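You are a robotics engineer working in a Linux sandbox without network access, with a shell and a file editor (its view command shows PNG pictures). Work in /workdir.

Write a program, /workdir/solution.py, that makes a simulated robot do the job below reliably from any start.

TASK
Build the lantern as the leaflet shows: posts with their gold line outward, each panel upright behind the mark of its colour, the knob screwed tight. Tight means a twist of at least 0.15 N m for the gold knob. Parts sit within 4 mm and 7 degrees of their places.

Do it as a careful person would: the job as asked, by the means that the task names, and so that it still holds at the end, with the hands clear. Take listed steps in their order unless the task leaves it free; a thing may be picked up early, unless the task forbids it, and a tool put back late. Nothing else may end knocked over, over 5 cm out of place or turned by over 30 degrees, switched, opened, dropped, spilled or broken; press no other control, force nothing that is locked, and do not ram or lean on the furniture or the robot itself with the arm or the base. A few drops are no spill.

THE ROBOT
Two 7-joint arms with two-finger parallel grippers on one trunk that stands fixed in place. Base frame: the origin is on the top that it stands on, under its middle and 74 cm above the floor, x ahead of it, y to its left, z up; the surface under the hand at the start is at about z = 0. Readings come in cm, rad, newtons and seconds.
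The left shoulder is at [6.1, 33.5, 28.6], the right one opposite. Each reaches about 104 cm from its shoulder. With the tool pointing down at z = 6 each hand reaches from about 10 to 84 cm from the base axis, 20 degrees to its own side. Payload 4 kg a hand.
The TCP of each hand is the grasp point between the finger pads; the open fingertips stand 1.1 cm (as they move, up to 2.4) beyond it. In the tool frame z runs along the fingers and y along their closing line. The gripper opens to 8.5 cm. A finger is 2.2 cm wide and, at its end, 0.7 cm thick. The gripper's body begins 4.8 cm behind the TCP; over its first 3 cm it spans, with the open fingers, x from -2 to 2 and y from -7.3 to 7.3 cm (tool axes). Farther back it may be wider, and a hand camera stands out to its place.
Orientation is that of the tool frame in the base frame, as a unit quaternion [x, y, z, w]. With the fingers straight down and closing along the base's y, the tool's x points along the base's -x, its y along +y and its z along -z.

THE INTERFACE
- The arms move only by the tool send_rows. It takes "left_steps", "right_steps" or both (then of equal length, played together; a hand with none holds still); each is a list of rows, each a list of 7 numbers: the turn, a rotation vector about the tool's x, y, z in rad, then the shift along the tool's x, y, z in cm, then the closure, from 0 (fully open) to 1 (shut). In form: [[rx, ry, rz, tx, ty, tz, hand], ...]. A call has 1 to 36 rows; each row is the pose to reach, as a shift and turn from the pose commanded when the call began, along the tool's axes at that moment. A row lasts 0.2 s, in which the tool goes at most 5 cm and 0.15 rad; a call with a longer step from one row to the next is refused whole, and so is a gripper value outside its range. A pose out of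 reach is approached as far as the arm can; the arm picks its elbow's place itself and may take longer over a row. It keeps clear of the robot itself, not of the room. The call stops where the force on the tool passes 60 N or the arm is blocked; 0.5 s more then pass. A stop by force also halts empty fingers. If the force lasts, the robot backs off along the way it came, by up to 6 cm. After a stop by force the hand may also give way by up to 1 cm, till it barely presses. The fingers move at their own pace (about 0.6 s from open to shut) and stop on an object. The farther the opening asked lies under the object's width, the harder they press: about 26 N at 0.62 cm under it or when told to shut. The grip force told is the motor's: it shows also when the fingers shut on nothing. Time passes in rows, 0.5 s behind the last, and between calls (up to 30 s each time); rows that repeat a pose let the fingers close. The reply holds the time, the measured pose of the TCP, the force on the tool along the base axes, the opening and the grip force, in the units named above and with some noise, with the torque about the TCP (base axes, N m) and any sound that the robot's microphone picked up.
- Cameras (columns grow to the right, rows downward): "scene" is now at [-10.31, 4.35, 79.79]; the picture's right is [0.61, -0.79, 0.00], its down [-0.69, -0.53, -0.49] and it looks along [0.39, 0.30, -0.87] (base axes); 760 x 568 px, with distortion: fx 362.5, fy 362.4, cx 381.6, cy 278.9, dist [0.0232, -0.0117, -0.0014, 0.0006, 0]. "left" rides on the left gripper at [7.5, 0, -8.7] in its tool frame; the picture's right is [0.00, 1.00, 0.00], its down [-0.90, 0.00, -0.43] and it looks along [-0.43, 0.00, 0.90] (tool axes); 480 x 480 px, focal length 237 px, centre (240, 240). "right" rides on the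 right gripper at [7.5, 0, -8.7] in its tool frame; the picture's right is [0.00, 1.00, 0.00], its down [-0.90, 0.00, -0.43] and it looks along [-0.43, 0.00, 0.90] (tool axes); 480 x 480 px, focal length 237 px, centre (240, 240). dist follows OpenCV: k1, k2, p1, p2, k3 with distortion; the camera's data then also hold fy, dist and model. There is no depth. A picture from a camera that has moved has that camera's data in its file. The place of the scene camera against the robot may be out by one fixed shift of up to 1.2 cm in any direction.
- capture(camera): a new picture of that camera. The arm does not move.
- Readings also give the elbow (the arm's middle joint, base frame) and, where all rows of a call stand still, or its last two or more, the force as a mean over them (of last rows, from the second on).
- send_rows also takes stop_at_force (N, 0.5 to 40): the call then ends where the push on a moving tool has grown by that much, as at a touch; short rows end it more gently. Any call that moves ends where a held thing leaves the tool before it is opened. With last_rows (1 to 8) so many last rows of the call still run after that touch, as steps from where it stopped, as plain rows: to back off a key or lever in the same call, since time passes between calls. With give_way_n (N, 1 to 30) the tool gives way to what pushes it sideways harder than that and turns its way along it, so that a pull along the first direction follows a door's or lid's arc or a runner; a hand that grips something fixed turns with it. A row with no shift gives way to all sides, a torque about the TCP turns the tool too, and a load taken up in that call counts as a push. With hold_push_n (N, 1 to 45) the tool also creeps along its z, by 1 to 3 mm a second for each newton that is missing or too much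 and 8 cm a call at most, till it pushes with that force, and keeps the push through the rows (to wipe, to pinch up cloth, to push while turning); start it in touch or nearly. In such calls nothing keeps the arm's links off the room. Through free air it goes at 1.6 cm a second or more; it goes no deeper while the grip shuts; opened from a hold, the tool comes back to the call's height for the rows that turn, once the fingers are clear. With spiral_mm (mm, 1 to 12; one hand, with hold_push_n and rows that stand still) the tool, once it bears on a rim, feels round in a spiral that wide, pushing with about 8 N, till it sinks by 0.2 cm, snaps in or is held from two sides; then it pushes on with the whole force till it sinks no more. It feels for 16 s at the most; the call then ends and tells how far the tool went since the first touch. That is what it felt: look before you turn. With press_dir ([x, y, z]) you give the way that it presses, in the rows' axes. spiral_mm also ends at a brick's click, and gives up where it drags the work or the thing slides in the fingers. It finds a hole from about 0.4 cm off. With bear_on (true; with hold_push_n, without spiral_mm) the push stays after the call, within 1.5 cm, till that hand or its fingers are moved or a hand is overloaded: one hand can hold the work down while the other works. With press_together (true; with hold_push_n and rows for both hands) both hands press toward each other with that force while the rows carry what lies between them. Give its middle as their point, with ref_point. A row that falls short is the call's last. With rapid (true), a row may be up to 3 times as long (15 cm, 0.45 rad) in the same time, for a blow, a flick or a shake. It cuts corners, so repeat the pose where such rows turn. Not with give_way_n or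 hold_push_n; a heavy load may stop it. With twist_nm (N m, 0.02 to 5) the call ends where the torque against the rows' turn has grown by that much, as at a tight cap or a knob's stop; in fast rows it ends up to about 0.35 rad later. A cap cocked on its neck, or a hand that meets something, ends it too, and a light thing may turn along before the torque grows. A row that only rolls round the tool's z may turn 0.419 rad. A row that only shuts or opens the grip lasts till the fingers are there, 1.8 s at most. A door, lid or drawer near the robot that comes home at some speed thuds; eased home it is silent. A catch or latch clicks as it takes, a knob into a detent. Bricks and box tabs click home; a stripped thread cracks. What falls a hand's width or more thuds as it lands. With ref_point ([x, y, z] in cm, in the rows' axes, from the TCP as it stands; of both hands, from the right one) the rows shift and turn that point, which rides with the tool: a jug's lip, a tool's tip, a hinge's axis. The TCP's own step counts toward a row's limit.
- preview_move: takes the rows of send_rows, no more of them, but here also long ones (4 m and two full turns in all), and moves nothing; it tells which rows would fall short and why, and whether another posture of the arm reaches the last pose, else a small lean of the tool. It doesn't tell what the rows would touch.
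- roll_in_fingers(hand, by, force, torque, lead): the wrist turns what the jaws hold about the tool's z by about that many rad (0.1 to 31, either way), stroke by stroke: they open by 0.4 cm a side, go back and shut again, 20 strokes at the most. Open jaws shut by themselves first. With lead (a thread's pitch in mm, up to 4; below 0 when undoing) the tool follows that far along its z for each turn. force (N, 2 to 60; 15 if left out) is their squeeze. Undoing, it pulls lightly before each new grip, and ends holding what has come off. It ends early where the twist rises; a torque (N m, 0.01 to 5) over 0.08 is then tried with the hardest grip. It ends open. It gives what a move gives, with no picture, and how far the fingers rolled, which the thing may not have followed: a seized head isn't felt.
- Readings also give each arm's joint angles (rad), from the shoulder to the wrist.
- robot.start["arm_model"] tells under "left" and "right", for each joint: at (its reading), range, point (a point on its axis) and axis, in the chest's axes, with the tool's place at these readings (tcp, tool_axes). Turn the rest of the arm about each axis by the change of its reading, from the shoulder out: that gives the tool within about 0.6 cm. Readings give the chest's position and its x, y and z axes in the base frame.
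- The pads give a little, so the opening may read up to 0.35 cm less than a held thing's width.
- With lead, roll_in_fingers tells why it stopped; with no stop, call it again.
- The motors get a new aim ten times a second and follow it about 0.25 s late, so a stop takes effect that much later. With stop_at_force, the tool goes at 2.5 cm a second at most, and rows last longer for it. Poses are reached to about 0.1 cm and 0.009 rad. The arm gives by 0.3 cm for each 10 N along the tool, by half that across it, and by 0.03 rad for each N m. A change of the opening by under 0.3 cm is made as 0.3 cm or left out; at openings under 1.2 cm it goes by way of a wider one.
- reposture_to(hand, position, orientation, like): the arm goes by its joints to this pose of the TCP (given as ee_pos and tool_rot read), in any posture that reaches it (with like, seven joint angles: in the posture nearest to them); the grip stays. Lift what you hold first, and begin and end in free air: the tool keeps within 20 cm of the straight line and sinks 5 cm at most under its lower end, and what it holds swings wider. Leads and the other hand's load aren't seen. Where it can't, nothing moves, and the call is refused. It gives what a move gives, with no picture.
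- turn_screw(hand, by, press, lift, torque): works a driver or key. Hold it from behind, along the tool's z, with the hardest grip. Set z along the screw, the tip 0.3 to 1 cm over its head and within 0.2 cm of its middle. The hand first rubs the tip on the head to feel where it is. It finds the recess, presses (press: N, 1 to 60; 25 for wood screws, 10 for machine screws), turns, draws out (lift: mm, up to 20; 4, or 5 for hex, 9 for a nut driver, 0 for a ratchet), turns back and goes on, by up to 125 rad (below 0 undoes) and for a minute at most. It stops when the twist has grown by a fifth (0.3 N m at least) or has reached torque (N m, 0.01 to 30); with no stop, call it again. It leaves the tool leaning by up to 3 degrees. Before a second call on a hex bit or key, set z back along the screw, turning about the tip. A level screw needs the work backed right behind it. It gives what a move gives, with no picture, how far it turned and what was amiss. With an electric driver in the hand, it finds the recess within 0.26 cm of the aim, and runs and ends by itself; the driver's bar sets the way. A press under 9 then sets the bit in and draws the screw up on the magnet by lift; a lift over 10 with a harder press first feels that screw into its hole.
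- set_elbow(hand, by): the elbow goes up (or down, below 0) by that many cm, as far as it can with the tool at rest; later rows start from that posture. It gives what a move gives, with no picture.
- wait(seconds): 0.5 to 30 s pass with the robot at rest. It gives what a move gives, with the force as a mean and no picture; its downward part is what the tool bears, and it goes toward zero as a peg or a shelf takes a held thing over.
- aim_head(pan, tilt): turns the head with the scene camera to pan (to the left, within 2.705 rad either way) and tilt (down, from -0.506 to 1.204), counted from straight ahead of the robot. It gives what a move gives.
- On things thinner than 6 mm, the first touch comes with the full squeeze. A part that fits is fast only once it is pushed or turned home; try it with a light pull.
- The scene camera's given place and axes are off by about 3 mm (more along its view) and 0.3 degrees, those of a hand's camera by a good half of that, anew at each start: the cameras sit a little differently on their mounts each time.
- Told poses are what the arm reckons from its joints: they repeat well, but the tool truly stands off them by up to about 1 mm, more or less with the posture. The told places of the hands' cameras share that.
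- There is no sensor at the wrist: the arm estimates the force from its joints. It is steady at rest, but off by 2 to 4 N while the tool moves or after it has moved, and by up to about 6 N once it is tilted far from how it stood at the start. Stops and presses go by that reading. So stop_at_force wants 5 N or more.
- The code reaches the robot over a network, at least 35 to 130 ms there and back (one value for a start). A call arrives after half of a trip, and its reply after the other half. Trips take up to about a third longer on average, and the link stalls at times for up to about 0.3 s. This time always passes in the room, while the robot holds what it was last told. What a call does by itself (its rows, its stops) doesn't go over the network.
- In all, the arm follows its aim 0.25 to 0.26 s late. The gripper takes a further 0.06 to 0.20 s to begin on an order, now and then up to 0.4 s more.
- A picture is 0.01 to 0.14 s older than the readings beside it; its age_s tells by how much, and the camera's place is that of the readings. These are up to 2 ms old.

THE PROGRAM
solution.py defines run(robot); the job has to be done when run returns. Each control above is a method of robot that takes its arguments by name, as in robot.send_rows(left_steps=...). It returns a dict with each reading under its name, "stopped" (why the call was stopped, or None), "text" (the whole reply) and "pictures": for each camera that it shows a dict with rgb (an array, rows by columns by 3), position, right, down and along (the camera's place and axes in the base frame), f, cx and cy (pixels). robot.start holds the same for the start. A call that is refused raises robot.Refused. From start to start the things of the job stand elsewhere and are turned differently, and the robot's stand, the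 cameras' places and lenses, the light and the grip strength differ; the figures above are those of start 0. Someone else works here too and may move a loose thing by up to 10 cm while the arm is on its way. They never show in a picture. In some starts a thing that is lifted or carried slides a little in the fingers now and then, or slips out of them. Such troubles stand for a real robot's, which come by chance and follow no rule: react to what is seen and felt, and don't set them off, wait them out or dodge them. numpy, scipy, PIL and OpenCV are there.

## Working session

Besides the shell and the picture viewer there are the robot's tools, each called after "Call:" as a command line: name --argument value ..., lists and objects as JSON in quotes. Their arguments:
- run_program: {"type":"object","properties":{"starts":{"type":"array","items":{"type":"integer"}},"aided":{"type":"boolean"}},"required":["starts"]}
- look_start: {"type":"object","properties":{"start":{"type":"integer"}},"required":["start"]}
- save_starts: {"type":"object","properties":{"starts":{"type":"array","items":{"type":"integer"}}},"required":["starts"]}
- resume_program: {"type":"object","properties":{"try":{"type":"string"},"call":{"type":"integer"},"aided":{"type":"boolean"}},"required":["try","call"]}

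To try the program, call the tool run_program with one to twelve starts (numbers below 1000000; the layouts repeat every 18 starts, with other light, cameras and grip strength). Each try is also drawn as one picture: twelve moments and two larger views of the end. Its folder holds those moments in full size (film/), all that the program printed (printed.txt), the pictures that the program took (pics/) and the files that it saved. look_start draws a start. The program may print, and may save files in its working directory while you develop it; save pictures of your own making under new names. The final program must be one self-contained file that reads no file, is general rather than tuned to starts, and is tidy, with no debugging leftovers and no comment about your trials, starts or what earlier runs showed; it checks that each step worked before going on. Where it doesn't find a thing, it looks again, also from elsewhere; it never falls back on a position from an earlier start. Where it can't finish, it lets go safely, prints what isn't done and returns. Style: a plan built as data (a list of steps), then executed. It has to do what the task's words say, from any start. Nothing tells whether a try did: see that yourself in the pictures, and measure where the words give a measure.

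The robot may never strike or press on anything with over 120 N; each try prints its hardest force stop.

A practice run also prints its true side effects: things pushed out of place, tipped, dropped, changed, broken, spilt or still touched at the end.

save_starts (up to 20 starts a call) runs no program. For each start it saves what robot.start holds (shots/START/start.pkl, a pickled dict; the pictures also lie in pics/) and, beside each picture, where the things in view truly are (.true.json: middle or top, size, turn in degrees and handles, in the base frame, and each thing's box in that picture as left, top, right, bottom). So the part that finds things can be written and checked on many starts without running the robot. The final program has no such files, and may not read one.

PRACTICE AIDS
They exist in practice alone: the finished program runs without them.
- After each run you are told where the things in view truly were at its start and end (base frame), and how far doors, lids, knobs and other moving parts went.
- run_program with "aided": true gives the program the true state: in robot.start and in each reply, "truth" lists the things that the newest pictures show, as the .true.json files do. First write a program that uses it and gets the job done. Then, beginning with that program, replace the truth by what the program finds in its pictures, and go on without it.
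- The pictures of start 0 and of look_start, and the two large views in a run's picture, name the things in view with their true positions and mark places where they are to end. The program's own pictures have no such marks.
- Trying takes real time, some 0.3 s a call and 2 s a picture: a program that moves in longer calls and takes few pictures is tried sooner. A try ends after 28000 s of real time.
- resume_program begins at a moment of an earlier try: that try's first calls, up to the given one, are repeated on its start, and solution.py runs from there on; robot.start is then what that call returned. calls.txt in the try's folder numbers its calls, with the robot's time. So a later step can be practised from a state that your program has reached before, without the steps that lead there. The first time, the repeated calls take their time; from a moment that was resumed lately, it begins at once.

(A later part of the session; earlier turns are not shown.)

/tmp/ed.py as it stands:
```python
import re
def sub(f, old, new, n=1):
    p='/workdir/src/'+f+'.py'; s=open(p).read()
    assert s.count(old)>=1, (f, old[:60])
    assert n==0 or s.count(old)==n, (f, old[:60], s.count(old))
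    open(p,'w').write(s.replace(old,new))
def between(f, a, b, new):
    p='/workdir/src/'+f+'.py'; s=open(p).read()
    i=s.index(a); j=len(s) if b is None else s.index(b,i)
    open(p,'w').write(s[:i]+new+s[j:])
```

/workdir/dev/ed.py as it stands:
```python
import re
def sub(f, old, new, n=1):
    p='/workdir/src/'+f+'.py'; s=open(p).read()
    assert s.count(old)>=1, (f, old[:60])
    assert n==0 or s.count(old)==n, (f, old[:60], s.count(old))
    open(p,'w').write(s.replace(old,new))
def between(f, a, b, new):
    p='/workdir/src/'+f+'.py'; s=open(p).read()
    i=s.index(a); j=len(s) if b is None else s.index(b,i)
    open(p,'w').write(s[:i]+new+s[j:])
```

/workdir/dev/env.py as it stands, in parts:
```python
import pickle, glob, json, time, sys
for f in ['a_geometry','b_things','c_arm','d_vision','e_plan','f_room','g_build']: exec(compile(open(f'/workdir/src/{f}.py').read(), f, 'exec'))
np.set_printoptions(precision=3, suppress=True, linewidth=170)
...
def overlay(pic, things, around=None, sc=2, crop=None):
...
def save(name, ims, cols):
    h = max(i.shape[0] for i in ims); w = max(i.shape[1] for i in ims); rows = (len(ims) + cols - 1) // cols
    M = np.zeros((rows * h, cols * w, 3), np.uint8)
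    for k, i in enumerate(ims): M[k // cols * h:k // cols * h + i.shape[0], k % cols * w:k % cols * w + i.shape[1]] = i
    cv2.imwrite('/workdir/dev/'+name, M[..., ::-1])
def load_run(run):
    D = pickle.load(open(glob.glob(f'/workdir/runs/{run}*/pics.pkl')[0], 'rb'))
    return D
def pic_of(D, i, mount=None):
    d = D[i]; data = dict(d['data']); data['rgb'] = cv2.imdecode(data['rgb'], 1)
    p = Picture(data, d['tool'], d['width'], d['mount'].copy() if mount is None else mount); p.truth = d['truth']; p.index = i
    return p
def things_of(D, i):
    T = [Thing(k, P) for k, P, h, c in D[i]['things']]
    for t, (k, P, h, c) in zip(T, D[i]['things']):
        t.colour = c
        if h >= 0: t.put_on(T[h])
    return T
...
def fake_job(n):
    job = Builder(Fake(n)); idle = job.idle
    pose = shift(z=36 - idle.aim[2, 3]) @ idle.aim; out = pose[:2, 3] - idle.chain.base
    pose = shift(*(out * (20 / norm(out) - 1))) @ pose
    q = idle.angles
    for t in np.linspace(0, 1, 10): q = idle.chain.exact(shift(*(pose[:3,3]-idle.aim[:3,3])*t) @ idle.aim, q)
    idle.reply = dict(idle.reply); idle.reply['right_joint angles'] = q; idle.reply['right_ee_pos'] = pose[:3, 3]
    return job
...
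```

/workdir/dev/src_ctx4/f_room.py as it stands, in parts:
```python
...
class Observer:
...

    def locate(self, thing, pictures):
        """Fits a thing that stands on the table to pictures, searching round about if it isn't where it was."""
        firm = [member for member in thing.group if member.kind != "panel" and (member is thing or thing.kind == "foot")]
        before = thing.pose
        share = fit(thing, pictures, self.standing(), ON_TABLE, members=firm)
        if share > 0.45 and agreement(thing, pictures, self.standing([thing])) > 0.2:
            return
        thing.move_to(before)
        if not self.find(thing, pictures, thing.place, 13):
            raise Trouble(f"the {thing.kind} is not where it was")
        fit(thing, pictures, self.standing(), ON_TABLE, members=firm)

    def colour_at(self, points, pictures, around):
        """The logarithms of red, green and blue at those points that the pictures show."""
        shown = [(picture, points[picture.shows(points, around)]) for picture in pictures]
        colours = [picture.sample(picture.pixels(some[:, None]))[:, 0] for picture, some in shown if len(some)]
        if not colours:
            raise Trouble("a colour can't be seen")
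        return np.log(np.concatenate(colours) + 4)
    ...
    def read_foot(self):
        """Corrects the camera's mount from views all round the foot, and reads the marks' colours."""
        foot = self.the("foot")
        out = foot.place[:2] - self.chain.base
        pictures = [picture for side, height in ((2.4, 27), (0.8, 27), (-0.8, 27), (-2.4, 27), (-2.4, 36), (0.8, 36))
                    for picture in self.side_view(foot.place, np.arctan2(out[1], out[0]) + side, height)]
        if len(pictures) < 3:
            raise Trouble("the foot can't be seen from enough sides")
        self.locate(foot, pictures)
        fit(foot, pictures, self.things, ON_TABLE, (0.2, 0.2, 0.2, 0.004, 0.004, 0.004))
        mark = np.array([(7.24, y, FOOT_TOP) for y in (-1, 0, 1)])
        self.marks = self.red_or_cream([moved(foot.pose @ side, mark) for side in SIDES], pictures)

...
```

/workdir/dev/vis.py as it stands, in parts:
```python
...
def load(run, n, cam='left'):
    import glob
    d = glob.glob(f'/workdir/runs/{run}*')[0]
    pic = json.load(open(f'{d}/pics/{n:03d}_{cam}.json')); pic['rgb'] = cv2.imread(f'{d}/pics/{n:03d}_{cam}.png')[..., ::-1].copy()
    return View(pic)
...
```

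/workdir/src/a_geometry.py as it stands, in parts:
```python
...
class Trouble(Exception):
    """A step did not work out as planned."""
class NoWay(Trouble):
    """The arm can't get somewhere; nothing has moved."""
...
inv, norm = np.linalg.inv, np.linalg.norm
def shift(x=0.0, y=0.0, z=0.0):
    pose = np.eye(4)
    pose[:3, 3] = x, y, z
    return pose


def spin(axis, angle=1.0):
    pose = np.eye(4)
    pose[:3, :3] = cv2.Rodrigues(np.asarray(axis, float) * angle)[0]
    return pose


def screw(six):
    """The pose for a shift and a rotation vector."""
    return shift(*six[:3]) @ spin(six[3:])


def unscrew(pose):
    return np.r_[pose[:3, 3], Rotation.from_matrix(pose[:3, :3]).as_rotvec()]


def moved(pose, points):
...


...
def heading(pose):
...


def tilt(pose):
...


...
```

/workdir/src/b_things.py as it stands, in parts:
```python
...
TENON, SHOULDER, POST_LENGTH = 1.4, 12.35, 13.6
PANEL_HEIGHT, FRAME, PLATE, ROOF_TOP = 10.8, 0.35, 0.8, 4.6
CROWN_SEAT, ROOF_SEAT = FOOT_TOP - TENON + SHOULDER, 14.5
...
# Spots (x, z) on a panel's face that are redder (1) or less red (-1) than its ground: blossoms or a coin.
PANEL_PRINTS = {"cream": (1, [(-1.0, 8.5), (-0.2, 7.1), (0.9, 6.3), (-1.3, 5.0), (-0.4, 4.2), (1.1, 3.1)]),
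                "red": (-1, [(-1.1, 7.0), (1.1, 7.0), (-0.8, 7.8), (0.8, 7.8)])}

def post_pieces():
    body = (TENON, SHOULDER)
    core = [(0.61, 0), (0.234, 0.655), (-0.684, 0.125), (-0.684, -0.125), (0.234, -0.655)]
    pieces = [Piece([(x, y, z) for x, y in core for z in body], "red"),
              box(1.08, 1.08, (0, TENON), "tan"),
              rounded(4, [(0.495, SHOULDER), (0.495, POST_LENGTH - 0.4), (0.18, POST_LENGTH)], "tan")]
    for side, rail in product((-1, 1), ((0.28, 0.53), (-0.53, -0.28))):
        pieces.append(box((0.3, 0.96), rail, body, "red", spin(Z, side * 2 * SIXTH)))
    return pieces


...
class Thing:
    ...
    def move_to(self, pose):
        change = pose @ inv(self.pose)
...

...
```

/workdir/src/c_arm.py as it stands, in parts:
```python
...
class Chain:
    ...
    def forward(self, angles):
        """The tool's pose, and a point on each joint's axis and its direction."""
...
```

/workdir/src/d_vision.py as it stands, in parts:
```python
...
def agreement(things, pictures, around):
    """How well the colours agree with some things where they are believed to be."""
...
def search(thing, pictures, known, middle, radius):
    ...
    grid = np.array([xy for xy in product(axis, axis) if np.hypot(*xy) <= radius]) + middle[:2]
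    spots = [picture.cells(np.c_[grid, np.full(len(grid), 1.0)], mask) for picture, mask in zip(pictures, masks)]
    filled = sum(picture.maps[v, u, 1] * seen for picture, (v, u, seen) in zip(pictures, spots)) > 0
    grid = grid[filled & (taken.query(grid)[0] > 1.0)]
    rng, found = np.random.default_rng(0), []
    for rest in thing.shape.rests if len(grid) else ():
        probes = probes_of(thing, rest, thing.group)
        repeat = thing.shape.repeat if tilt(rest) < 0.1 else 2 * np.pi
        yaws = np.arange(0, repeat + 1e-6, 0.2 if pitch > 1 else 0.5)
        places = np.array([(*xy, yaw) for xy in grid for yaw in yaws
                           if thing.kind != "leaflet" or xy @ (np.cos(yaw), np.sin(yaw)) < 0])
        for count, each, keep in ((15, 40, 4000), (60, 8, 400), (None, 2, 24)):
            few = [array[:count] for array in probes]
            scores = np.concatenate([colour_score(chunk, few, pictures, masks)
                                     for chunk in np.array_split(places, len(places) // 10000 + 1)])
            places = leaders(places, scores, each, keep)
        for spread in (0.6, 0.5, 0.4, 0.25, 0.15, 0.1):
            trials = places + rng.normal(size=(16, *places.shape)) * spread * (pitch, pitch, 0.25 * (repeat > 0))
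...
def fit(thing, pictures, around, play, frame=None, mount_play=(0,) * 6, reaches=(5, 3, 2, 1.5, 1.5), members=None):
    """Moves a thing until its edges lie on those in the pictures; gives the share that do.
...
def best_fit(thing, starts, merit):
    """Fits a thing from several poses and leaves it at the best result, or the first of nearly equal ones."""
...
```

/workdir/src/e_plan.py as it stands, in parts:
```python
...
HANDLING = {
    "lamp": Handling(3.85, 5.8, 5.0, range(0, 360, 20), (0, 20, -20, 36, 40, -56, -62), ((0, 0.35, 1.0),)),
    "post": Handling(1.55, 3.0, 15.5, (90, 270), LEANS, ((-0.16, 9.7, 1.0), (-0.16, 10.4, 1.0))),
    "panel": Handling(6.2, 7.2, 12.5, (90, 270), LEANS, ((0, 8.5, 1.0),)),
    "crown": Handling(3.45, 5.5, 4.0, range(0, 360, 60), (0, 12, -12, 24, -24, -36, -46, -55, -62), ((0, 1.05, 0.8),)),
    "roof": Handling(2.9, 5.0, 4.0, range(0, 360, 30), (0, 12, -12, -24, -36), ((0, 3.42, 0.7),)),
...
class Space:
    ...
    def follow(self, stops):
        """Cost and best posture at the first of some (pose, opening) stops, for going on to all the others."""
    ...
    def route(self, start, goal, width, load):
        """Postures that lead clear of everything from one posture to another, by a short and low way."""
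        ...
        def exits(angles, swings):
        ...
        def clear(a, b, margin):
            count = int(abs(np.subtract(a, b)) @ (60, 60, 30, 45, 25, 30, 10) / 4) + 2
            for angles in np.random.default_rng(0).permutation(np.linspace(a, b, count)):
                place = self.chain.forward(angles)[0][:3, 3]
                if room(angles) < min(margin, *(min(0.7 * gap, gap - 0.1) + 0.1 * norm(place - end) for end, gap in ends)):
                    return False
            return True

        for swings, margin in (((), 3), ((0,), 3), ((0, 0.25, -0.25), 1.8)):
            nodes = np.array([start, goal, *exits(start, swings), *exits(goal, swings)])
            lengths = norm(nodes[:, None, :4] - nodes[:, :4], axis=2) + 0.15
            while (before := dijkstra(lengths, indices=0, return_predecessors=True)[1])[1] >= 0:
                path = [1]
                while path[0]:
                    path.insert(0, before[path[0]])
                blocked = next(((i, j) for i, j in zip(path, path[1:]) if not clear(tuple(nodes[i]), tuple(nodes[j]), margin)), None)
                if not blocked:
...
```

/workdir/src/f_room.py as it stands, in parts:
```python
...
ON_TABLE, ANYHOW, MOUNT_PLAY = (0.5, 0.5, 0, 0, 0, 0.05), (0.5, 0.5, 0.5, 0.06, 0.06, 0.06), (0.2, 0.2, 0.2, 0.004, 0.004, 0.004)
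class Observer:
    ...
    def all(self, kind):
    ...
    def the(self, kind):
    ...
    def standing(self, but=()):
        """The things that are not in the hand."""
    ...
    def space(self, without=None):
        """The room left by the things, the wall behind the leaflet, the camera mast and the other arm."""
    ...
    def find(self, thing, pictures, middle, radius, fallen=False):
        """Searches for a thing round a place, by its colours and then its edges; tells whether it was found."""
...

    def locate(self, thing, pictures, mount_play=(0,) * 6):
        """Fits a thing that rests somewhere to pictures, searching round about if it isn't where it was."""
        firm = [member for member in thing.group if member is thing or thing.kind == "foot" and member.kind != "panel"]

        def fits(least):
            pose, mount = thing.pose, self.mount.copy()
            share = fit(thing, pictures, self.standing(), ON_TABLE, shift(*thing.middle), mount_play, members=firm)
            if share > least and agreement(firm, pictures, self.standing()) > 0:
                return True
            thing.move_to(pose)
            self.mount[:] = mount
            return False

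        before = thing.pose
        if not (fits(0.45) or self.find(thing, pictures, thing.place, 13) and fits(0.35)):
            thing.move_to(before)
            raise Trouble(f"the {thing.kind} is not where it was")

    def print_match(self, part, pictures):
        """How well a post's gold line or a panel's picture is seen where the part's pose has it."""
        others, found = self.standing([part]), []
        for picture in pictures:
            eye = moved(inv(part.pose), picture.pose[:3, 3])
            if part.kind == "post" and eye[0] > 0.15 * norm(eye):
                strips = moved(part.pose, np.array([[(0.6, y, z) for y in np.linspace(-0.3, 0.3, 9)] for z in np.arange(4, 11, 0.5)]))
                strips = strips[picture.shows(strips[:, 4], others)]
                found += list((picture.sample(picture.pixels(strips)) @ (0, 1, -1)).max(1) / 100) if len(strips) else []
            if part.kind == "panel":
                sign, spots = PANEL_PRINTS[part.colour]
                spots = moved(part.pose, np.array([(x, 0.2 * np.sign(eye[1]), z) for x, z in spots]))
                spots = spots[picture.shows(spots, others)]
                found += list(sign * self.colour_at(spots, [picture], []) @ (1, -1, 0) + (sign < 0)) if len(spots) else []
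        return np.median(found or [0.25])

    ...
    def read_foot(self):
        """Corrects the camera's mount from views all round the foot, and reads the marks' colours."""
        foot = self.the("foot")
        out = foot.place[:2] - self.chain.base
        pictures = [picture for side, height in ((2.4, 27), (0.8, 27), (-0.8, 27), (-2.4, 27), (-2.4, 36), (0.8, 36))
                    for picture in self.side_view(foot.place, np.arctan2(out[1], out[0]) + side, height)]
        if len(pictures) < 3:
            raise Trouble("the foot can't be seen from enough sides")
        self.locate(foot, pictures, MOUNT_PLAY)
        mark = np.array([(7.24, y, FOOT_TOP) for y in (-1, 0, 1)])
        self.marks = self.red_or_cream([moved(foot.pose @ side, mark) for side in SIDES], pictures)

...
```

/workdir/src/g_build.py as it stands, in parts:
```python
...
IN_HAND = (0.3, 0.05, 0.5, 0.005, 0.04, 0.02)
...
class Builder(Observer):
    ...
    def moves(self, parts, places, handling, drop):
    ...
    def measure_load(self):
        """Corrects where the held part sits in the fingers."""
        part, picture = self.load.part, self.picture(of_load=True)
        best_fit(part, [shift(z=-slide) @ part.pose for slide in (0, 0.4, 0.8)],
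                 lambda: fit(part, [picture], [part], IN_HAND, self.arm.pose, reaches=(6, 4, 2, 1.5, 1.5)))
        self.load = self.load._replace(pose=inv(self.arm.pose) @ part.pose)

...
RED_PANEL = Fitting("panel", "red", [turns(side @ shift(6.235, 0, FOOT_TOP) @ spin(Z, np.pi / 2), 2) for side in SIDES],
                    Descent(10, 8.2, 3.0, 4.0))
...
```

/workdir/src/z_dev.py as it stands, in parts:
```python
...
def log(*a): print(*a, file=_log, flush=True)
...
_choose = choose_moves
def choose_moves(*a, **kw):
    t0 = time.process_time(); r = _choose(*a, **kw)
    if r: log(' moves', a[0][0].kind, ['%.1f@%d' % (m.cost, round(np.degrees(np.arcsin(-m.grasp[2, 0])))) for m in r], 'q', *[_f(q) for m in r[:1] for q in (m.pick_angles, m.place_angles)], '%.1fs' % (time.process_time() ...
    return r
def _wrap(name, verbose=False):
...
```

View /workdir/dev/o.png

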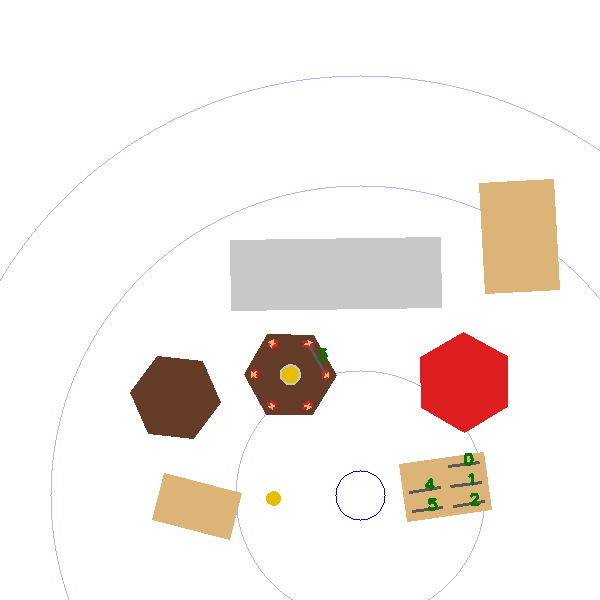

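```bash
cd /workdir/dev; cp -r ../src src_ctx5; cat > e1.py <<'E'
exec(open('/workdir/dev/ed.py').read())
sub('b_things', "10.8, 0.35, 0.8, 4.6", "10.8, 0.43, 0.8, 4.6")
between('b_things', 'PANEL_PRINTS = ', '\n\n\ndef post_pieces', '''PANEL_PRINTS = {"cream": (1, [(-0.8, 8.95), (-1.65, 5.1), (1.35, 6.6), (1.45, 3.2)]),
                "red": (-1, [(-1.1, 6.9), (1.1, 6.9), (-0.8, 7.7), (0.8, 7.7)])}''')
sub('f_room', "[(x, 0.2 * np.sign(eye[1]), z) for x, z in spots]", "[(x * np.sign(eye[1]), 0.2 * np.sign(eye[1]), z) for x, z in spots]")
sub('g_build', "reaches=(6, 4, 2, 1.5, 1.5)))", "reaches=(8, 5, 3, 2, 1.5, 1.5)))")
sub('d_vision', '''        yaws = np.arange(0, repeat + 1e-6, 0.2 if pitch > 1 else 0.5)
''', '''        yaws = np.arange(0, repeat + 1e-6, 0.2 if pitch > 1 else 0.5) + heading(thing.pose) - repeat / 2
''')
between('f_room', '    def locate(', '    def print_match', '''    def locate(self, thing, pictures):
        """Fits a thing that rests somewhere to pictures; unless it fits very well, searches round about as well."""
        firm = [member for member in thing.group if member is thing or member.kind != "panel"]

        def merit():
            share = fit(thing, pictures, self.standing(), ON_TABLE, shift(*thing.middle), members=firm)
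            return share * (agreement(firm, pictures, self.standing()) > 0), thing.pose

        before, results = thing.pose, [merit()]
        if results[0][0] < 0.7 and self.find(thing, pictures, thing.place, 13):
            share, pose = merit()
            results.append((share - 0.05, pose))
        share, pose = max(results, key=lambda result: result[0])
        thing.move_to(pose if share > 0.4 else before)
        if share <= 0.4:
            raise Trouble(f"the {thing.kind} is not where it was")

''')
sub('f_room', '''        self.locate(foot, pictures, MOUNT_PLAY)
''', '''        self.locate(foot, pictures)
        fit(foot, pictures, self.things, ON_TABLE, mount_play=MOUNT_PLAY)
''')
between('e_plan', '        for swings, margin in (((), 3)', '\n\n\ndef choose_moves', '''        def wander(margin):
            """A winding way, from two trees of postures that grow at random till they meet."""
            rng, trees = np.random.default_rng(0), ([[tuple(start)]], [[tuple(goal)]])
            for k in range(1500):
                aim = np.clip(start + (goal - start) * rng.random() + rng.normal(size=7) * 0.6, self.chain.low + 0.1, self.chain.high - 0.1)
                paths = []
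                for tree, reach in ((trees[k % 2], 0.4), (trees[1 - k % 2], 1.5)):
                    path = tree[norm([path[-1] for path in tree] - aim, axis=1).argmin()]
                    aim = path[-1] + (aim - path[-1]) * min(1, reach / norm(aim - path[-1]))
                    if not clear(path[-1], tuple(aim), margin):
                        break
                    paths.append(path + [tuple(aim)])
                    tree.append(paths[-1])
                if len(paths) == 2 and np.allclose(paths[0][-1], aim):
                    return paths[0][1:] + paths[1][1:-1]
            return []

        for swings, margin in (((), 3), ((0,), 3), ((0, 0.25, -0.25), 1.8), (None, 1.8)):
            nodes = np.array([start, goal, *(wander(margin) if swings is None else exits(start, swings) + exits(goal, swings))])
            lengths = norm(nodes[:, None, :4] - nodes[:, :4], axis=2) + 0.15
            while (before := dijkstra(lengths, indices=0, return_predecessors=True)[1])[1] >= 0:
                path = [1]
                while path[0]:
                    path.insert(0, before[path[0]])
                blocked = next(((i, j) for i, j in zip(path, path[1:]) if not clear(tuple(nodes[i]), tuple(nodes[j]), margin)), None)
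                if not blocked:
                    return list(nodes[path[1:]])
                lengths[blocked] = 0
        raise NoWay("there is no clear way for the arm")''')
E
python e1.py; cat > t20.py <<'E'
exec(open('/workdir/dev/env.py').read())
D = load_run('022_start18'); job = fake_job(0)
job.things = things_of(D, 113)
sp = job.space()
q = np.array([2.23,0.54,-0.40,2.38,0.51,1.02,-0.08]); P = job.chain.forward(q)[0]
r = job.chain.reach(P @ shift(z=-7), q); q0 = sp.follow([(D[113]['tool'],8.5)])[1]
t0=time.time(); R = sp.route(q0, r, 7.2, None); print(time.time()-t0, q0)
for x in R: print(x, job.chain.forward(x)[0][:3,3], job.chain.forward(x)[0][:3,2])
foot=job.the('foot')
for leans in ((40,-40),(48,-48),(56,-56),(64,-64)):
  for part in job.all('panel'):
    if part.holder is foot: continue
    m = job.moves([part], [[shift(z=4)@foot.pose@p for poses in RED_PANEL.seats[1:4] for p in poses]], HANDLING['panel']._replace(leans=leans), 10)
    print(leans, part.colour, part.place, m and (m[0].cost, m[0].pick_angles))
E
python t20.py
```

```text
2.5419578552246094 [ 0.436 -0.029  0.     1.526  0.     1.648 -2.639]
[ 1.74  -0.369 -0.391  1.929  0.314  1.497 -0.845] [ 3.27  12.879 39.38 ] [ 0.344 -0.274 -0.898]
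[ 1.823 -0.019 -0.56   2.159  0.039  1.415 -0.947] [-2.548 23.64  25.366] [ 0.325  0.243 -0.914]
[ 2.292  0.414 -0.4    2.216  0.361  1.26   0.054] [-1.387 19.578 17.052] [ 0.639  0.086 -0.764]
(40, -40) cream [12.123 12.266  0.6  ] (np.float64(4.886721602691222), array([ 0.597,  0.541,  0.   ,  2.269, -0.551,  0.966, -0.268]))
(40, -40) cream [ 8.16  11.722  0.6  ] (np.float64(6.35475206628765), array([ 0.69 ,  0.513,  0.   ,  2.358, -0.648,  0.899, -0.253]))
(40, -40) cream [ 4.198 11.177  0.6  ] (np.float64(7.713768123660144), array([ 0.801,  0.492,  0.   ,  2.437, -0.771,  0.838, -0.23 ]))
(40, -40) red [ 7.017 20.044  0.6  ] []
(40, -40) red [ 3.054 19.499  0.6  ] (np.float64(6.485234504056825), array([ 2.228,  0.538, -0.4  ,  2.38 ,  0.509,  1.019, -0.081]))
(48, -48) cream [12.123 12.266  0.6  ] (np.float64(4.218952427040214), array([ 0.535,  0.651,  0.   ,  2.206, -0.555,  1.071, -0.2  ]))
(48, -48) cream [ 8.16  11.722  0.6  ] []
(48, -48) cream [ 4.198 11.177  0.6  ] []
(48, -48) red [ 7.017 20.044  0.6  ] []
(48, -48) red [ 3.054 19.499  0.6  ] (np.float64(5.338565720020169), array([ 2.282,  0.665, -0.4  ,  2.305,  0.511,  1.133, -0.149]))
(56, -56) cream [12.123 12.266  0.6  ] (np.float64(3.5671749855373487), array([ 0.488,  0.766,  0.   ,  2.14 , -0.554,  1.174, -0.149]))
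(56, -56) cream [ 8.16  11.722  0.6  ] []
(56, -56) cream [ 4.198 11.177  0.6  ] []
(56, -56) red [ 7.017 20.044  0.6  ] []
(56, -56) red [ 3.054 19.499  0.6  ] (np.float64(4.31885869701069), array([ 2.32 ,  0.791, -0.4  ,  2.231,  0.51 ,  1.245, -0.202]))
(64, -64) cream [12.123 12.266  0.6  ] (np.float64(3.7527465179736774), array([ 0.455,  0.881,  0.   ,  2.073, -0.551,  1.275, -0.109]))
(64, -64) cream [ 8.16  11.722  0.6  ] []
(64, -64) cream [ 4.198 11.177  0.6  ] []
(64, -64) red [ 7.017 20.044  0.6  ] []
(64, -64) red [ 3.054 19.499  0.6  ] []
```

```bash
cd /workdir/dev; ls -d ../runs/020* ../runs/019*; (python sim.py 022_start18 021_start1 021_start2 022_start21 021_start4 021_start5 021_start6 020_start7 021_start8 > o1.txt 2>&1 &) ; (python sim.py 020_start9 021_start10 021_start11 021_start13 021_start14 021_start15 021_start16 022_start35 > o2.txt 2>&1 &); grep -n "panel" ../runs/022_start35/log.txt | sed -n 1,200p | tail -n +9 | head -0; awk '/ASSEMBLE.*panel/{f=1} f' ../runs/022_start35/log.txt | head -64 | cut -c1-170
```

```text
../runs/019_start3
../runs/020_start0
../runs/020_start12
../runs/020_start7
../runs/020_start9
ASSEMBLE #341 panel
 moves panel ['4.7@25', '5.7@25', '6.4@-18'] q [-0.13 0.41 0.00 2.26 0.43 0.84 0.47] [-0.44 0.63 0.00 1.55 -0.54 0.92 -1.52] 1.1s
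  fit panel rack [97, 98] s0.81 d [-0.08 -0.02 0.00] [0 0 -0] z 0.00 
  fit panel [97, 98] s0.53 d [0.16 0.00 0.00] [-10 0 -0] z 0.60 T [-0.25 0.10 0.00] yaw 0.1 tilt 2/1
  fit foot [99, 100] s0.62 d [0.01 0.01 0.00] [0 0 1] z 0.00 T [-0.13 0.02 0.05] yaw 0.2 tilt 0/0
LOWER #360
  best panel [101] [0.83 0.76 0.76] d [-0.04 0.12 -0.07] [-54 2 -4] z 15.92 T [-0.21 0.16 -0.02] yaw 0.5 tilt 3/3
CHECK_SEATED #366 panel
  fit foot [102, 103] s0.60 d [0.00 0.03 0.00] [0 0 4] z 0.00 T [-0.11 0.01 0.05] yaw -0.0 tilt 0/0
  fit panel [102, 103] s0.69 d [0.01 0.12 0.31] [34 3 -6] z 2.31 T [0.06 -0.02 -0.31] yaw 0.3 tilt 0/2
ASSEMBLE #370 panel
 moves panel ['5.7@25', '6.4@-18'] q [-0.23 0.37 0.00 2.34 0.50 0.78 0.49] [-0.19 0.60 0.00 1.61 0.54 0.78 1.73] 1.2s
  fit panel rack [104, 105] s0.84 d [0.01 -0.01 0.00] [0 0 0] z 0.00 
  fit panel [104, 105] s0.79 d [0.03 0.02 -0.00] [-51 0 0] z 0.60 T [-0.09 0.03 0.01] yaw 0.0 tilt 2/3
  fit foot [106, 107] s0.66 d [-0.04 -0.02 0.00] [0 0 -1] z 0.00 T [-0.10 0.06 0.05] yaw -0.0 tilt 0/0
LOWER #387
  best panel [108] [0.70 0.64 0.37] d [-0.05 0.28 -0.08] [-23 2 0] z 15.81 T [-0.09 -0.02 0.10] yaw 0.1 tilt 3/2
CHECK_SEATED #393 panel
  fit foot [109, 110] s0.61 d [-0.05 -0.02 0.00] [0 0 -0] z 0.00 T [-0.09 0.06 0.05] yaw -0.0 tilt 0/0
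  fit panel [109, 110] s0.77 d [0.00 0.01 -0.20] [-8 1 4] z 1.80 T [-0.14 -0.09 0.20] yaw -0.2 tilt 0/0
ASSEMBLE #397 panel
 moves panel ['6.4@-18'] q [-1.30 0.27 0.00 2.43 -0.50 0.63 2.42] [-0.36 0.35 0.00 1.99 -0.11 0.49 0.26] 0.4s
  fit panel rack [112, 113] s0.79 d [0.10 0.06 0.00] [0 0 1] z 0.00 
  fit panel [112, 113] s0.43 d [-0.02 0.01 -0.00] [-16 -0 0] z 0.60 T [-0.22 0.06 0.00] yaw -0.0 tilt 3/1
  fit foot [114, 115] s0.66 d [0.05 -0.01 0.00] [0 0 -0] z 0.00 T [-0.13 0.04 0.05] yaw -0.0 tilt 0/0
LOWER #416
  best panel [116] [0.67 0.64 0.58] d [0.03 0.24 -0.90] [-6 -2 -1] z 15.10 T [-0.03 0.02 0.90] yaw -0.1 tilt 2/0
   #419 send t743 [50.33 48.02 23.58] e [0.05 -0.02 2.48] F [-0 2 2] w 6.16 TOUCH
  best panel [117] [0.66 0.65 0.65] d [0.03 0.02 -0.17] [-3 -1 -1] z 12.46 T [0.03 0.04 1.04] yaw -0.0 tilt 2/0
   #423 send t748 [50.47 48.11 23.61] e [0.03 0.07 4.77] F [-1 1 2] w 6.16 TOUCH
  best panel [118] [0.71 0.70 0.68] d [-0.00 -0.02 -0.08] [-1 -0 -0] z 12.50 T [0.04 0.05 1.10] yaw -0.1 tilt 2/0
CHECK_SEATED #430 panel
  fit foot [120, 121] s0.64 d [0.04 -0.01 0.00] [0 0 1] z 0.00 T [-0.13 0.05 0.05] yaw -0.1 tilt 0/0
  fit panel [120, 121] s0.70 d [-0.01 -0.01 -0.01] [-7 -5 41] z 1.99 T [0.01 -0.02 0.01] yaw -1.4 tilt 0/1
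ASSEMBLE #437 panel
 moves panel ['6.4@32', '8.7@40'] q [0.16 0.43 0.00 2.35 0.35 0.89 0.23] [0.13 0.52 0.00 1.83 0.78 0.83 1.22] 0.2s
  fit panel rack [122, 123] s0.61 d [-0.14 -0.10 0.00] [0 0 -2] z 0.00 
  fit panel [122, 123] s0.42 d [0.14 0.00 0.00] [-9 0 0] z 0.60 T [-0.27 0.10 0.00] yaw 0.1 tilt 3/0
  fit foot [124, 125] s0.70 d [-0.07 0.07 0.00] [0 0 4] z 0.00 T [-0.03 0.04 0.05] yaw -0.3 tilt 0/0
LOWER #453
  best panel [126] [0.72 0.63 0.52] d [0.02 0.26 -0.15] [-33 -1 0] z 15.82 T [-0.06 -0.01 0.08] yaw -0.1 tilt 3/2
CHECK_SEATED #459 panel
  fit foot [127, 128] s0.69 d [-0.05 0.09 0.00] [0 0 -4] z 0.00 T [-0.03 0.01 0.05] yaw 0.1 tilt 0/0
  fit panel [127, 128] s0.82 d [0.02 0.10 0.12] [21 4 7] z 2.12 T [-0.03 0.02 -0.12] yaw -0.2 tilt 0/1
ASSEMBLE #463 panel
 moves panel ['8.4@40'] q [0.16 0.51 0.00 2.38 0.41 0.92 0.16] [-0.84 0.67 0.00 1.65 -0.80 1.09 -0.96] 0.1s
  fit panel rack [129, 130] s0.78 d [0.00 0.02 0.00] [0 0 2] z 0.00 
  fit panel [129, 130] s0.48 d [0.03 0.01 0.00] [-42 0 -0] z 0.60 T [-0.05 0.03 0.00] yaw 0.0 tilt 3/2
  fit foot [131, 132] s0.63 d [0.14 -0.15 0.00] [0 0 8] z 0.00 T [-0.24 0.03 0.05] yaw -0.3 tilt 0/0
LOWER #480
  best panel [133] [0.78 0.76 0.56] d [-0.11 0.44 -0.03] [4 7 -5] z 15.97 T [-0.19 0.11 -0.06] yaw 0.6 tilt 3/1
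   #483 send t852 [51.61 54.75 23.73] e [0.03 0.01 3.44] F [-1 2 0] w 6.16 TOUCH
  best panel [134] [0.74 0.58 0.42] d [-0.01 -0.01 -0.01] [-10 -0 1] z 13.63 T [-0.22 0.15 -0.03] yaw 1.0 tilt 3/1
   #487 send t856 [51.59 54.87 23.75] e [-0.02 0.07 4.81] F [-2 3 1] w 6.16 TOUCH
  best panel [135] [0.73 0.59 0.39] d [0.06 0.04 -0.01] [1 -3 2] z 13.60 T [-0.19 0.21 -0.00] yaw 0.3 tilt 3/1
   #491 send t861 [51.53 54.94 23.73] e [0.01 -0.00 4.79] F [-1 1 -1] w 6.16 TOUCH
  best panel [136] [0.76 0.57 0.40] d [-0.00 -0.06 0.05] [-3 1 0] z 13.70 T [-0.26 0.18 -0.10] yaw 0.3 tilt 3/0
   #495 send t865 [51.43 54.76 23.74] e [-0.01 -0.06 4.72] F [-1 2 1] w 6.16 TOUCH
  best panel [137] [0.74 0.60 0.42] d [-0.05 0.02 -0.03] [-2 3 -1] z 13.66 T [-0.29 0.14 -0.06] yaw 0.4 tilt 3/0
   #499 send t870 [51.53 54.73 23.73] e [0.03 -0.01 4.69] F [-1 2 -0] w 6.16 TOUCH
  best panel [138] [0.76 0.56 0.38] d [0.03 -0.03 -0.01] [0 -2 2] z 13.65 T [-0.19 0.16 -0.05] yaw -0.1 tilt 3/0
   #503 send t874 [51.69 54.80 23.73] e [-0.04 -0.02 4.68] F [1 2 2] w 6.16 TOUCH
  best panel [139] [0.74 0.54 0.47] d [-0.01 0.01 -0.01] [1 1 0] z 13.56 T [-0.27 0.16 -0.06] yaw 0.5 tilt 2/0
   #507 send t878 [51.73 55.06 23.74] e [0.05 0.10 4.81] F [-1 2 1] w 6.16 TOUCH
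```

```bash
cd /workdir/dev; cat t18.py; awk '/ASSEMBLE.*panel/{f=1} f' ../runs/022_start35/log.txt | sed -n 65,100p | cut -c1-170; python - <<'E'
import pickle
D=pickle.load(open('/workdir/runs/022_start35/pics.pkl','rb'))
print([t for t in D[134]['truth'] if 'panel' in t['name']][:1])
E
```

```text
exec(open('/workdir/dev/env.py').read())
def err(part,p):
    c=[t for t in p.truth if t['name'].endswith(part.kind)]; t=min(c,key=lambda t:norm(part.middle-t['centre'])); return np.r_[t['centre']-part.middle,t['tilt']-np.degrees(tilt(part.pose))]
S=[]
for f in sorted(glob.glob('/workdir/runs/022_*')):
    D=load_run(f.split('/')[-1]); calls=[int(l.split('#')[1]) for l in open(f+'/log.txt') if l.startswith('LOWER')]
    for i,d in enumerate(D):
        if d['load'] is None or d['call']-1 not in calls: continue
        T=things_of(D,i); part=T[d['load']]
        if part.kind=='panel': S.append((part,part.pose,pic_of(D,i),d['tool']))
for fx,fz in ((.42,.42),(.45,.45),(.42,.36),(.45,.4),(.48,.48),(.42,.48)):
    sh=Shape([box(6.2, 0.4, (0, PANEL_HEIGHT), "any")],[box(6.2 - 2 * fx, (0.18, 0.2), (fz, PANEL_HEIGHT - fz), "any", side) for side in turns(np.eye(4), 2)],np.pi, 0.8, framed=True); R=[]
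    for part,P0,p,tool in S:
        part.shape=sh; part.move_to(P0)
        s=best_fit(part,[shift(z=-k)@P0 for k in (0,.4,.8)],lambda:fit(part,[p],[part],IN_HAND,tool,reaches=(8,5,3,2,1.5))); R.append(np.r_[s,err(part,p)])
    R=np.array(R); print(fx,fz,len(R),'mean',R.mean(0),'sd',R.std(0),'max',abs(R).max(0))
ims=[]
for part,P0,p,tool in S:
    g=moved(part.pose,np.array([[(x,.2,z) for x in np.arange(-3.1,3.1,.025)] for z in np.arange(10.8,0,-.025)]))
    if moved(inv(part.pose),p.pose[:3,3])[1]<0: g=moved(part.pose,np.array([[(-x,-.2,z) for x in np.arange(-3.1,3.1,.025)] for z in np.arange(10.8,0,-.025)]))
    if moved(inv(part.pose),p.pose[:3,3])[2]<15: ims.append(p.sample(p.pixels(g)).astype(np.uint8))
save('o.png',ims[:6],6)
  best panel [140] [0.73 0.54 0.43] d [0.01 0.01 0.04] [-1 0 0] z 13.62 T [-0.25 0.18 -0.02] yaw -0.1 tilt 3/0
CHECK_SEATED #514 panel
  fit foot [141, 142] s0.59 d [0.12 -0.17 0.00] [0 0 1] z 0.00 T [-0.24 0.06 0.05] yaw 0.1 tilt 0/0
  fit panel [141, 142] s0.24 d [0.00 0.00 -0.07] [-1 -1 1] z 1.93 T [5.93 1.15 0.07] yaw -60.0 tilt 0/0
  TROUBLE check_seated the panel does not sit in its place
  TROUBLE assemble the panel does not sit in its place
RECOVER #518
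  fit roof [148, 149] s0.77 d [-0.16 0.01 0.00] [0 0 -0] z 0.00 T [0.01 -0.03 0.00] yaw -0.4 tilt 0/0
  fit foot [148, 149] s0.58 d [-0.05 0.03 0.00] [0 0 -7] z 0.00 T [-0.18 0.07 0.05] yaw 0.5 tilt 0/0
  fit crown [148, 149] s0.70 d [0.10 -0.23 0.00] [0 0 -3] z 0.00 T [-0.21 0.05 0.00] yaw 0.4 tilt 0/0
  fit post rack [148, 149] s0.83 d [-0.07 -0.03 0.00] [0 0 -1] z 0.00 
  fit panel rack [148, 149] s0.87 d [0.08 0.06 0.00] [0 0 -0] z 0.00 
  fit knob [148, 149] s0.61 d [0.00 0.08 0.31] [17 0 -0] z 1.33 T [-0.06 0.09 -0.03] yaw 0.0 tilt 94/90
  agree knob 0.27
FIND_LOST #534 panel
  fit panel [152, 153] s0.33 d [0.01 -0.06 0.03] [3 1 1] z 2.03 T [6.00 1.10 -0.03] yaw -59.9 tilt 0/0
  search panel
  fallen panel 0.04 [54.0 49.8 5.4] 109
  search panel
  fallen panel 0.23 [5.2 32.4 13.8] 154
  fit panel [148, 149] s0.00 d [0.24 0.42 -0.04] [22 -12 47] z 13.65 T [46.53 14.18 -1.45] yaw -79.1 tilt 0/153
  fit panel [148, 149] s0.00 d [-0.00 0.00 0.00] [0 -0 0] z 14.46 T [46.35 13.78 -2.08] yaw -78.5 tilt 0/157
  fit panel [148, 149] s0.00 d [0.00 0.00 -0.00] [0 -0 0] z 3.93 T [46.62 13.60 -1.48] yaw -81.4 tilt 0/23
  fit panel [148, 149] s0.00 d [0.04 0.25 0.01] [-21 6 -46] z 3.95 T [46.94 14.22 -1.36] yaw -78.0 tilt 0/27
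  fit panel [148, 149] s0.16 d [-0.24 -0.27 -0.41] [-15 8 18] z 2.36 T [47.55 13.12 0.28] yaw -84.1 tilt 0/28
  fit panel [148, 149] s0.00 d [0.00 0.00 0.00] [-0 0 0] z 16.02 T [46.07 14.66 -3.66] yaw -80.0 tilt 0/157
  TROUBLE find_lost the panel is lost
  TROUBLE recover the panel is lost
RECOVER #545
  fit roof [159, 160] s0.84 d [-0.07 0.02 0.00] [0 0 -1] z 0.00 T [0.08 -0.02 0.00] yaw -0.3 tilt 0/0
  fit foot [159, 160] s0.60 d [-0.04 0.03 0.00] [0 0 1] z 0.00 T [-0.13 0.07 0.05] yaw 0.4 tilt 0/0
  fit crown [159, 160] s0.71 d [-0.04 -0.01 0.00] [0 0 -1] z 0.00 T [-0.18 0.08 0.00] yaw 0.4 tilt 0/0
  fit post rack [159, 160] s0.80 d [0.01 0.04 0.00] [0 0 0] z 0.00 
  fit panel rack [159, 160] s0.91 d [-0.01 0.03 0.00] [0 0 -1] z 0.00 
  fit knob [159, 160] s0.61 d [0.00 0.01 0.03] [1 0 -0] z 1.33 T [-0.06 0.13 -0.03] yaw -0.0 tilt 94/90
  agree knob 0.28
[{'name': 'red lantern panel', 'centre': [50.2, 48.0, 7.4], 'size': [6.2, 0.4, 10.8], 'yaw': -79.0, 'tilt': 0, 'foot_top_z': [2.0, 12.8]}]
```

```bash
cd /workdir/dev; cat o1.txt o2.txt | cut -c1-250; cat > t21.py <<'E'
exec(open('/workdir/dev/env.py').read())
def tru(part,p):
    c=[t for t in p.truth if t['name'].endswith(part.kind)]; return min(c,key=lambda t:norm(part.middle-t['centre']))
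def err(part,p):
    t=tru(part,p); return np.r_[(t['centre']-part.middle)@part.pose[:3,:3],t['tilt'],np.degrees(tilt(part.pose))]
S=[]
for f in sorted(glob.glob('/workdir/runs/022_*')):
    D=load_run(f.split('/')[-1]); calls=[int(l.split('#')[1]) for l in open(f+'/log.txt') if l.startswith('LOWER')]
    for i,d in enumerate(D):
        if d['load'] is None or d['call']-1 not in calls: continue
        T=things_of(D,i); part=T[d['load']]
        if part.kind!='panel': continue
        j=i
        while D[j]['load'] is not None: j-=1
        js=[k for k in range(j-2,j+1) if D[j]['call']-D[k]['call']<=5 and D[k]['width']<8 and D[k]['load'] is None]
        T0=things_of(D,j); p0=T0[d['load']]; P=[pic_of(D,k) for k in js]
        if not p0.holder: continue
        fit(p0.holder,P,T0,ON_TABLE,shift(*p0.holder.middle),members=[p0.holder]); slot=p0.pose
        S.append((f[-2:],i,T0,p0,slot,P,part,part.pose,pic_of(D,i),d['tool']))
if __name__=='__main__':
  ims=[]
  for n,i,T0,p0,slot,P,part,P0,p,tool in S:
    M=[]
    s=best_fit(p0,[slot@spin(X,a) for a in (0,.05,-.05)],lambda:fit(p0,P,T0,(0.2,0.05,0,0.03,0,0.005),reaches=(4,3,2,1.5)))
    d=unscrew(inv(slot)@p0.pose); e0=err(p0,P[-1])
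    part.move_to(P0@screw(d*(0,1,1,1,0,0))); e1=err(part,p); Q=part.pose
    s2=fit(part,[p],[part],IN_HAND,tool,reaches=(4,3,2,1.5)); e2=err(part,p)
    print(n,i,'%.2f'%s,e0.round(2),'| prior',e1[:4].round(2),'| %.2f'%s2,e2.round(2),unscrew(inv(Q)@part.pose)[:3].round(2), 'eye',moved(inv(part.pose),p.pose[:3,3])[1:].round(0))
    ims.append(overlay(p,[part],sc=2,crop=(part.middle,100)))
  save('o.png',ims[:16],4)
E
python t21.py
```

```text
020_start9 r=58 21s 66 35 40 la5@40 fo1@15 [ASIDE foot True by 12 tilt 0] po3@-18 po3@-18 po3@-18 po3@-10 po4@10 po4@-10 pa2@10 pa3@10 pa3@10 pa2@10 pa3@18 pa5@-18 cr7@-46 ro3@0 kn2@0
18 105 0.71 [0.02 0.   0.01 2.   2.56] | prior [ 0.   -0.06  0.02  3.  ] | 0.88 [ 0.04 -0.07  0.01  3.    3.26] [-0.03 -0.05  0.01] eye [-13.  12.]
23 97 0.91 [-0.1  -0.09  0.    2.    2.37] | prior [-0.04 -0.06  0.04  2.  ] | 0.86 [-0.02 -0.05  0.07  2.    2.58] [-0.06 -0.05 -0.03] eye [-7. 20.]
23 104 0.91 [-0.1  -0.01  0.    2.    2.41] | prior [-0.03 -0.06 -0.07  3.  ] | 0.95 [-0.01 -0.02  0.04  3.    2.58] [-0.02 -0.05 -0.11] eye [ 9. 18.]
23 111 0.97 [-0.06 -0.12 -0.    3.    2.13] | prior [ 0.01 -0.12  0.04  3.  ] | 0.80 [-0.06 -0.08  0.07  3.    3.09] [ 0.09 -0.1  -0.03] eye [-7. 20.]
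23 119 0.89 [-0.01 -0.01  0.    2.    2.13] | prior [ 0.01 -0.1   0.01  3.  ] | 0.86 [0.01 0.08 0.11 3.   3.22] [-0.02 -0.27 -0.1 ] eye [10. 16.]
23 126 0.95 [ 0.   -0.11 -0.    2.    2.13] | prior [ 0.   -0.12  0.01  2.  ] | 0.93 [0.   0.08 0.01 2.   2.16] [-0.02 -0.23  0.  ] eye [11. 16.]
23 133 0.87 [-0.03 -0.07  0.    3.    2.25] | prior [-0.05 -0.15 -0.    3.  ] | 0.83 [0.06 0.05 0.11 3.   3.29] [-0.15 -0.31 -0.11] eye [10. 16.]
25 99 0.24 [0.73 0.22 0.   2.   0.7 ] | prior [0.18 0.16 0.06 3.  ] | 0.33 [ 0.12  0.24 -0.15  3.    0.78] [0.08 0.05 0.2 ] eye [-9. 18.]
25 106 0.72 [-0.03 -0.05  0.01  3.    2.75] | prior [ 0.05  0.01 -0.07  3.  ] | 0.95 [-0.03 -0.06 -0.03  3.    3.28] [ 0.09  0.04 -0.04] eye [-10.  17.]
25 114 0.72 [ 0.   -0.05  0.01  3.    2.77] | prior [0.03 0.06 0.   3.  ] | 0.91 [-0.01 -0.05  0.02  3.    3.28] [ 0.06  0.08 -0.02] eye [-7. 20.]
25 122 0.75 [-0.   -0.01  0.02  5.    5.2 ] | prior [0.02 0.03 0.05 6.  ] | 0.91 [-0.02 -0.01  0.03  6.    5.5 ] [0.05 0.03 0.02] eye [-12.  14.]
25 148 0.84 [ 0.06 -0.02  0.    3.    2.64] | prior [-0.04 -0.05 -0.02  3.  ] | 0.91 [ 0.01  0.03 -0.02  3.    2.73] [-0.07 -0.08  0.01] eye [11. 15.]
35 101 0.71 [0.05 0.03 0.01 2.   2.84] | prior [ 0.03 -0.13 -0.09  3.  ] | 0.81 [ 0.03 -0.18 -0.07  3.    2.68] [-0.02  0.05 -0.02] eye [-12.  15.]
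35 108 0.67 [-0.02  0.11  0.01  2.    2.72] | prior [-0.12  0.07  0.02  3.  ] | 0.86 [-0.07 -0.09 -0.    3.    3.19] [-0.05  0.16  0.03] eye [-12.  15.]
35 116 0.84 [-0.12  0.04  0.01  3.    2.77] | prior [0.04 0.03 0.01 2.  ] | 0.74 [ 0.   -0.06  0.17  2.    2.49] [ 0.06  0.11 -0.16] eye [-5. 21.]
35 126 0.67 [0.01 0.01 0.01 3.   3.01] | prior [-0.04  0.1  -0.06  3.  ] | 0.79 [-0.06  0.01 -0.03  3.    3.12] [ 0.03  0.07 -0.03] eye [-12.  14.]
35 133 0.60 [ 0.01 -0.01  0.01  3.    3.07] | prior [ 0.01 -0.09 -0.09  3.  ] | 0.85 [ 0.06 -0.12 -0.06  3.    3.2 ] [-0.09  0.01 -0.03] eye [-13.  12.]
```

```bash
cd /workdir/dev; grep -n "TROUBLE\|FIND_LOST\|fallen" ../runs/022_start25/log.txt | head -30 | cut -c1-150; cat > t19.py <<'E'
exec(open('/workdir/dev/env.py').read())
D = load_run('022_start35')
ims=[overlay(pic_of(D,i),[],sc=1) for i in (150,151,152,153)]
for t in D[152]['truth']+D[151]['truth']:
    if 'panel' in t['name'] and t['tilt']>8: print(t)
D = load_run('022_start25'); n=len(D)
ims+=[overlay(pic_of(D,i),[],sc=1) for i in (n-4,n-3)]
for t in D[n-3]['truth']+D[n-4]['truth']:
    if 'panel' in t['name'] and t['tilt']>8: print(t)
save('o.png', ims, 3)
E
python t19.py
```

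```text
76:  TROUBLE assemble no grip takes the lamp off its place
84:FIND_LOST #57 lamp
213:  TROUBLE check_seated the panel does not sit in its place
214:  TROUBLE assemble the panel does not sit in its place
222:FIND_LOST #448 panel
225:  fallen panel 0.15 [53.1 45.3 15.9] 139
237:  fallen panel 0.23 [23.6 49.5 13.1] 171
267:  TROUBLE assemble no grip takes the panel off its place
276:FIND_LOST #516 panel
279:  fallen panel 0.00 [30.2 27.4 3.2] 49
281:  fallen panel 0.23 [39.0 107.8 4.1] 52
292:  TROUBLE find_lost the panel is lost
293:  TROUBLE recover the panel is lost
302:FIND_LOST #551 panel
305:  fallen panel 0.00 [27.7 26.2 1.6] 62
307:  fallen panel 0.23 [37.1 108.6 4.9] 54
318:  TROUBLE find_lost the panel is lost
319:  TROUBLE recover the panel is lost
328:FIND_LOST #586 panel
331:  fallen panel 0.00 [39.6 33.5 2.9] 96
333:  fallen panel 0.23 [37.1 104.0 7.3] 126
344:  TROUBLE find_lost the panel is lost
345:  TROUBLE recover the panel is lost
354:FIND_LOST #621 panel
357:  fallen panel 0.00 [34.8 27.6 3.7] 66
359:  fallen panel 0.23 [39.4 112.7 0.8] 51
370:  TROUBLE find_lost the panel is lost
371:  TROUBLE recover the panel is lost
380:FIND_LOST #656 panel
383:  fallen panel 0.00 [38.9 31.7 0.9] 85
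{'name': 'cream lantern panel', 'centre': [41.9, 53.7, 1.8], 'size': [6.2, 0.4, 10.8], 'yaw': 106.0, 'tilt': 101, 'foot_top_z': [0.0, 3.6]}
{'name': 'cream lantern panel', 'centre': [41.9, 53.7, 1.8], 'size': [6.2, 0.4, 10.8], 'yaw': 106.0, 'tilt': 101, 'foot_top_z': [0.0, 3.6]}
{'name': 'red lantern panel', 'centre': [34.3, 40.7, 0.6], 'size': [6.2, 0.4, 10.8], 'yaw': -52.0, 'tilt': 92, 'foot_top_z': [0.0, 1.2]}
{'name': 'red lantern panel', 'centre': [34.3, 40.7, 0.6], 'size': [6.2, 0.4, 10.8], 'yaw': -52.0, 'tilt': 92, 'foot_top_z': [0.0, 1.2]}
```

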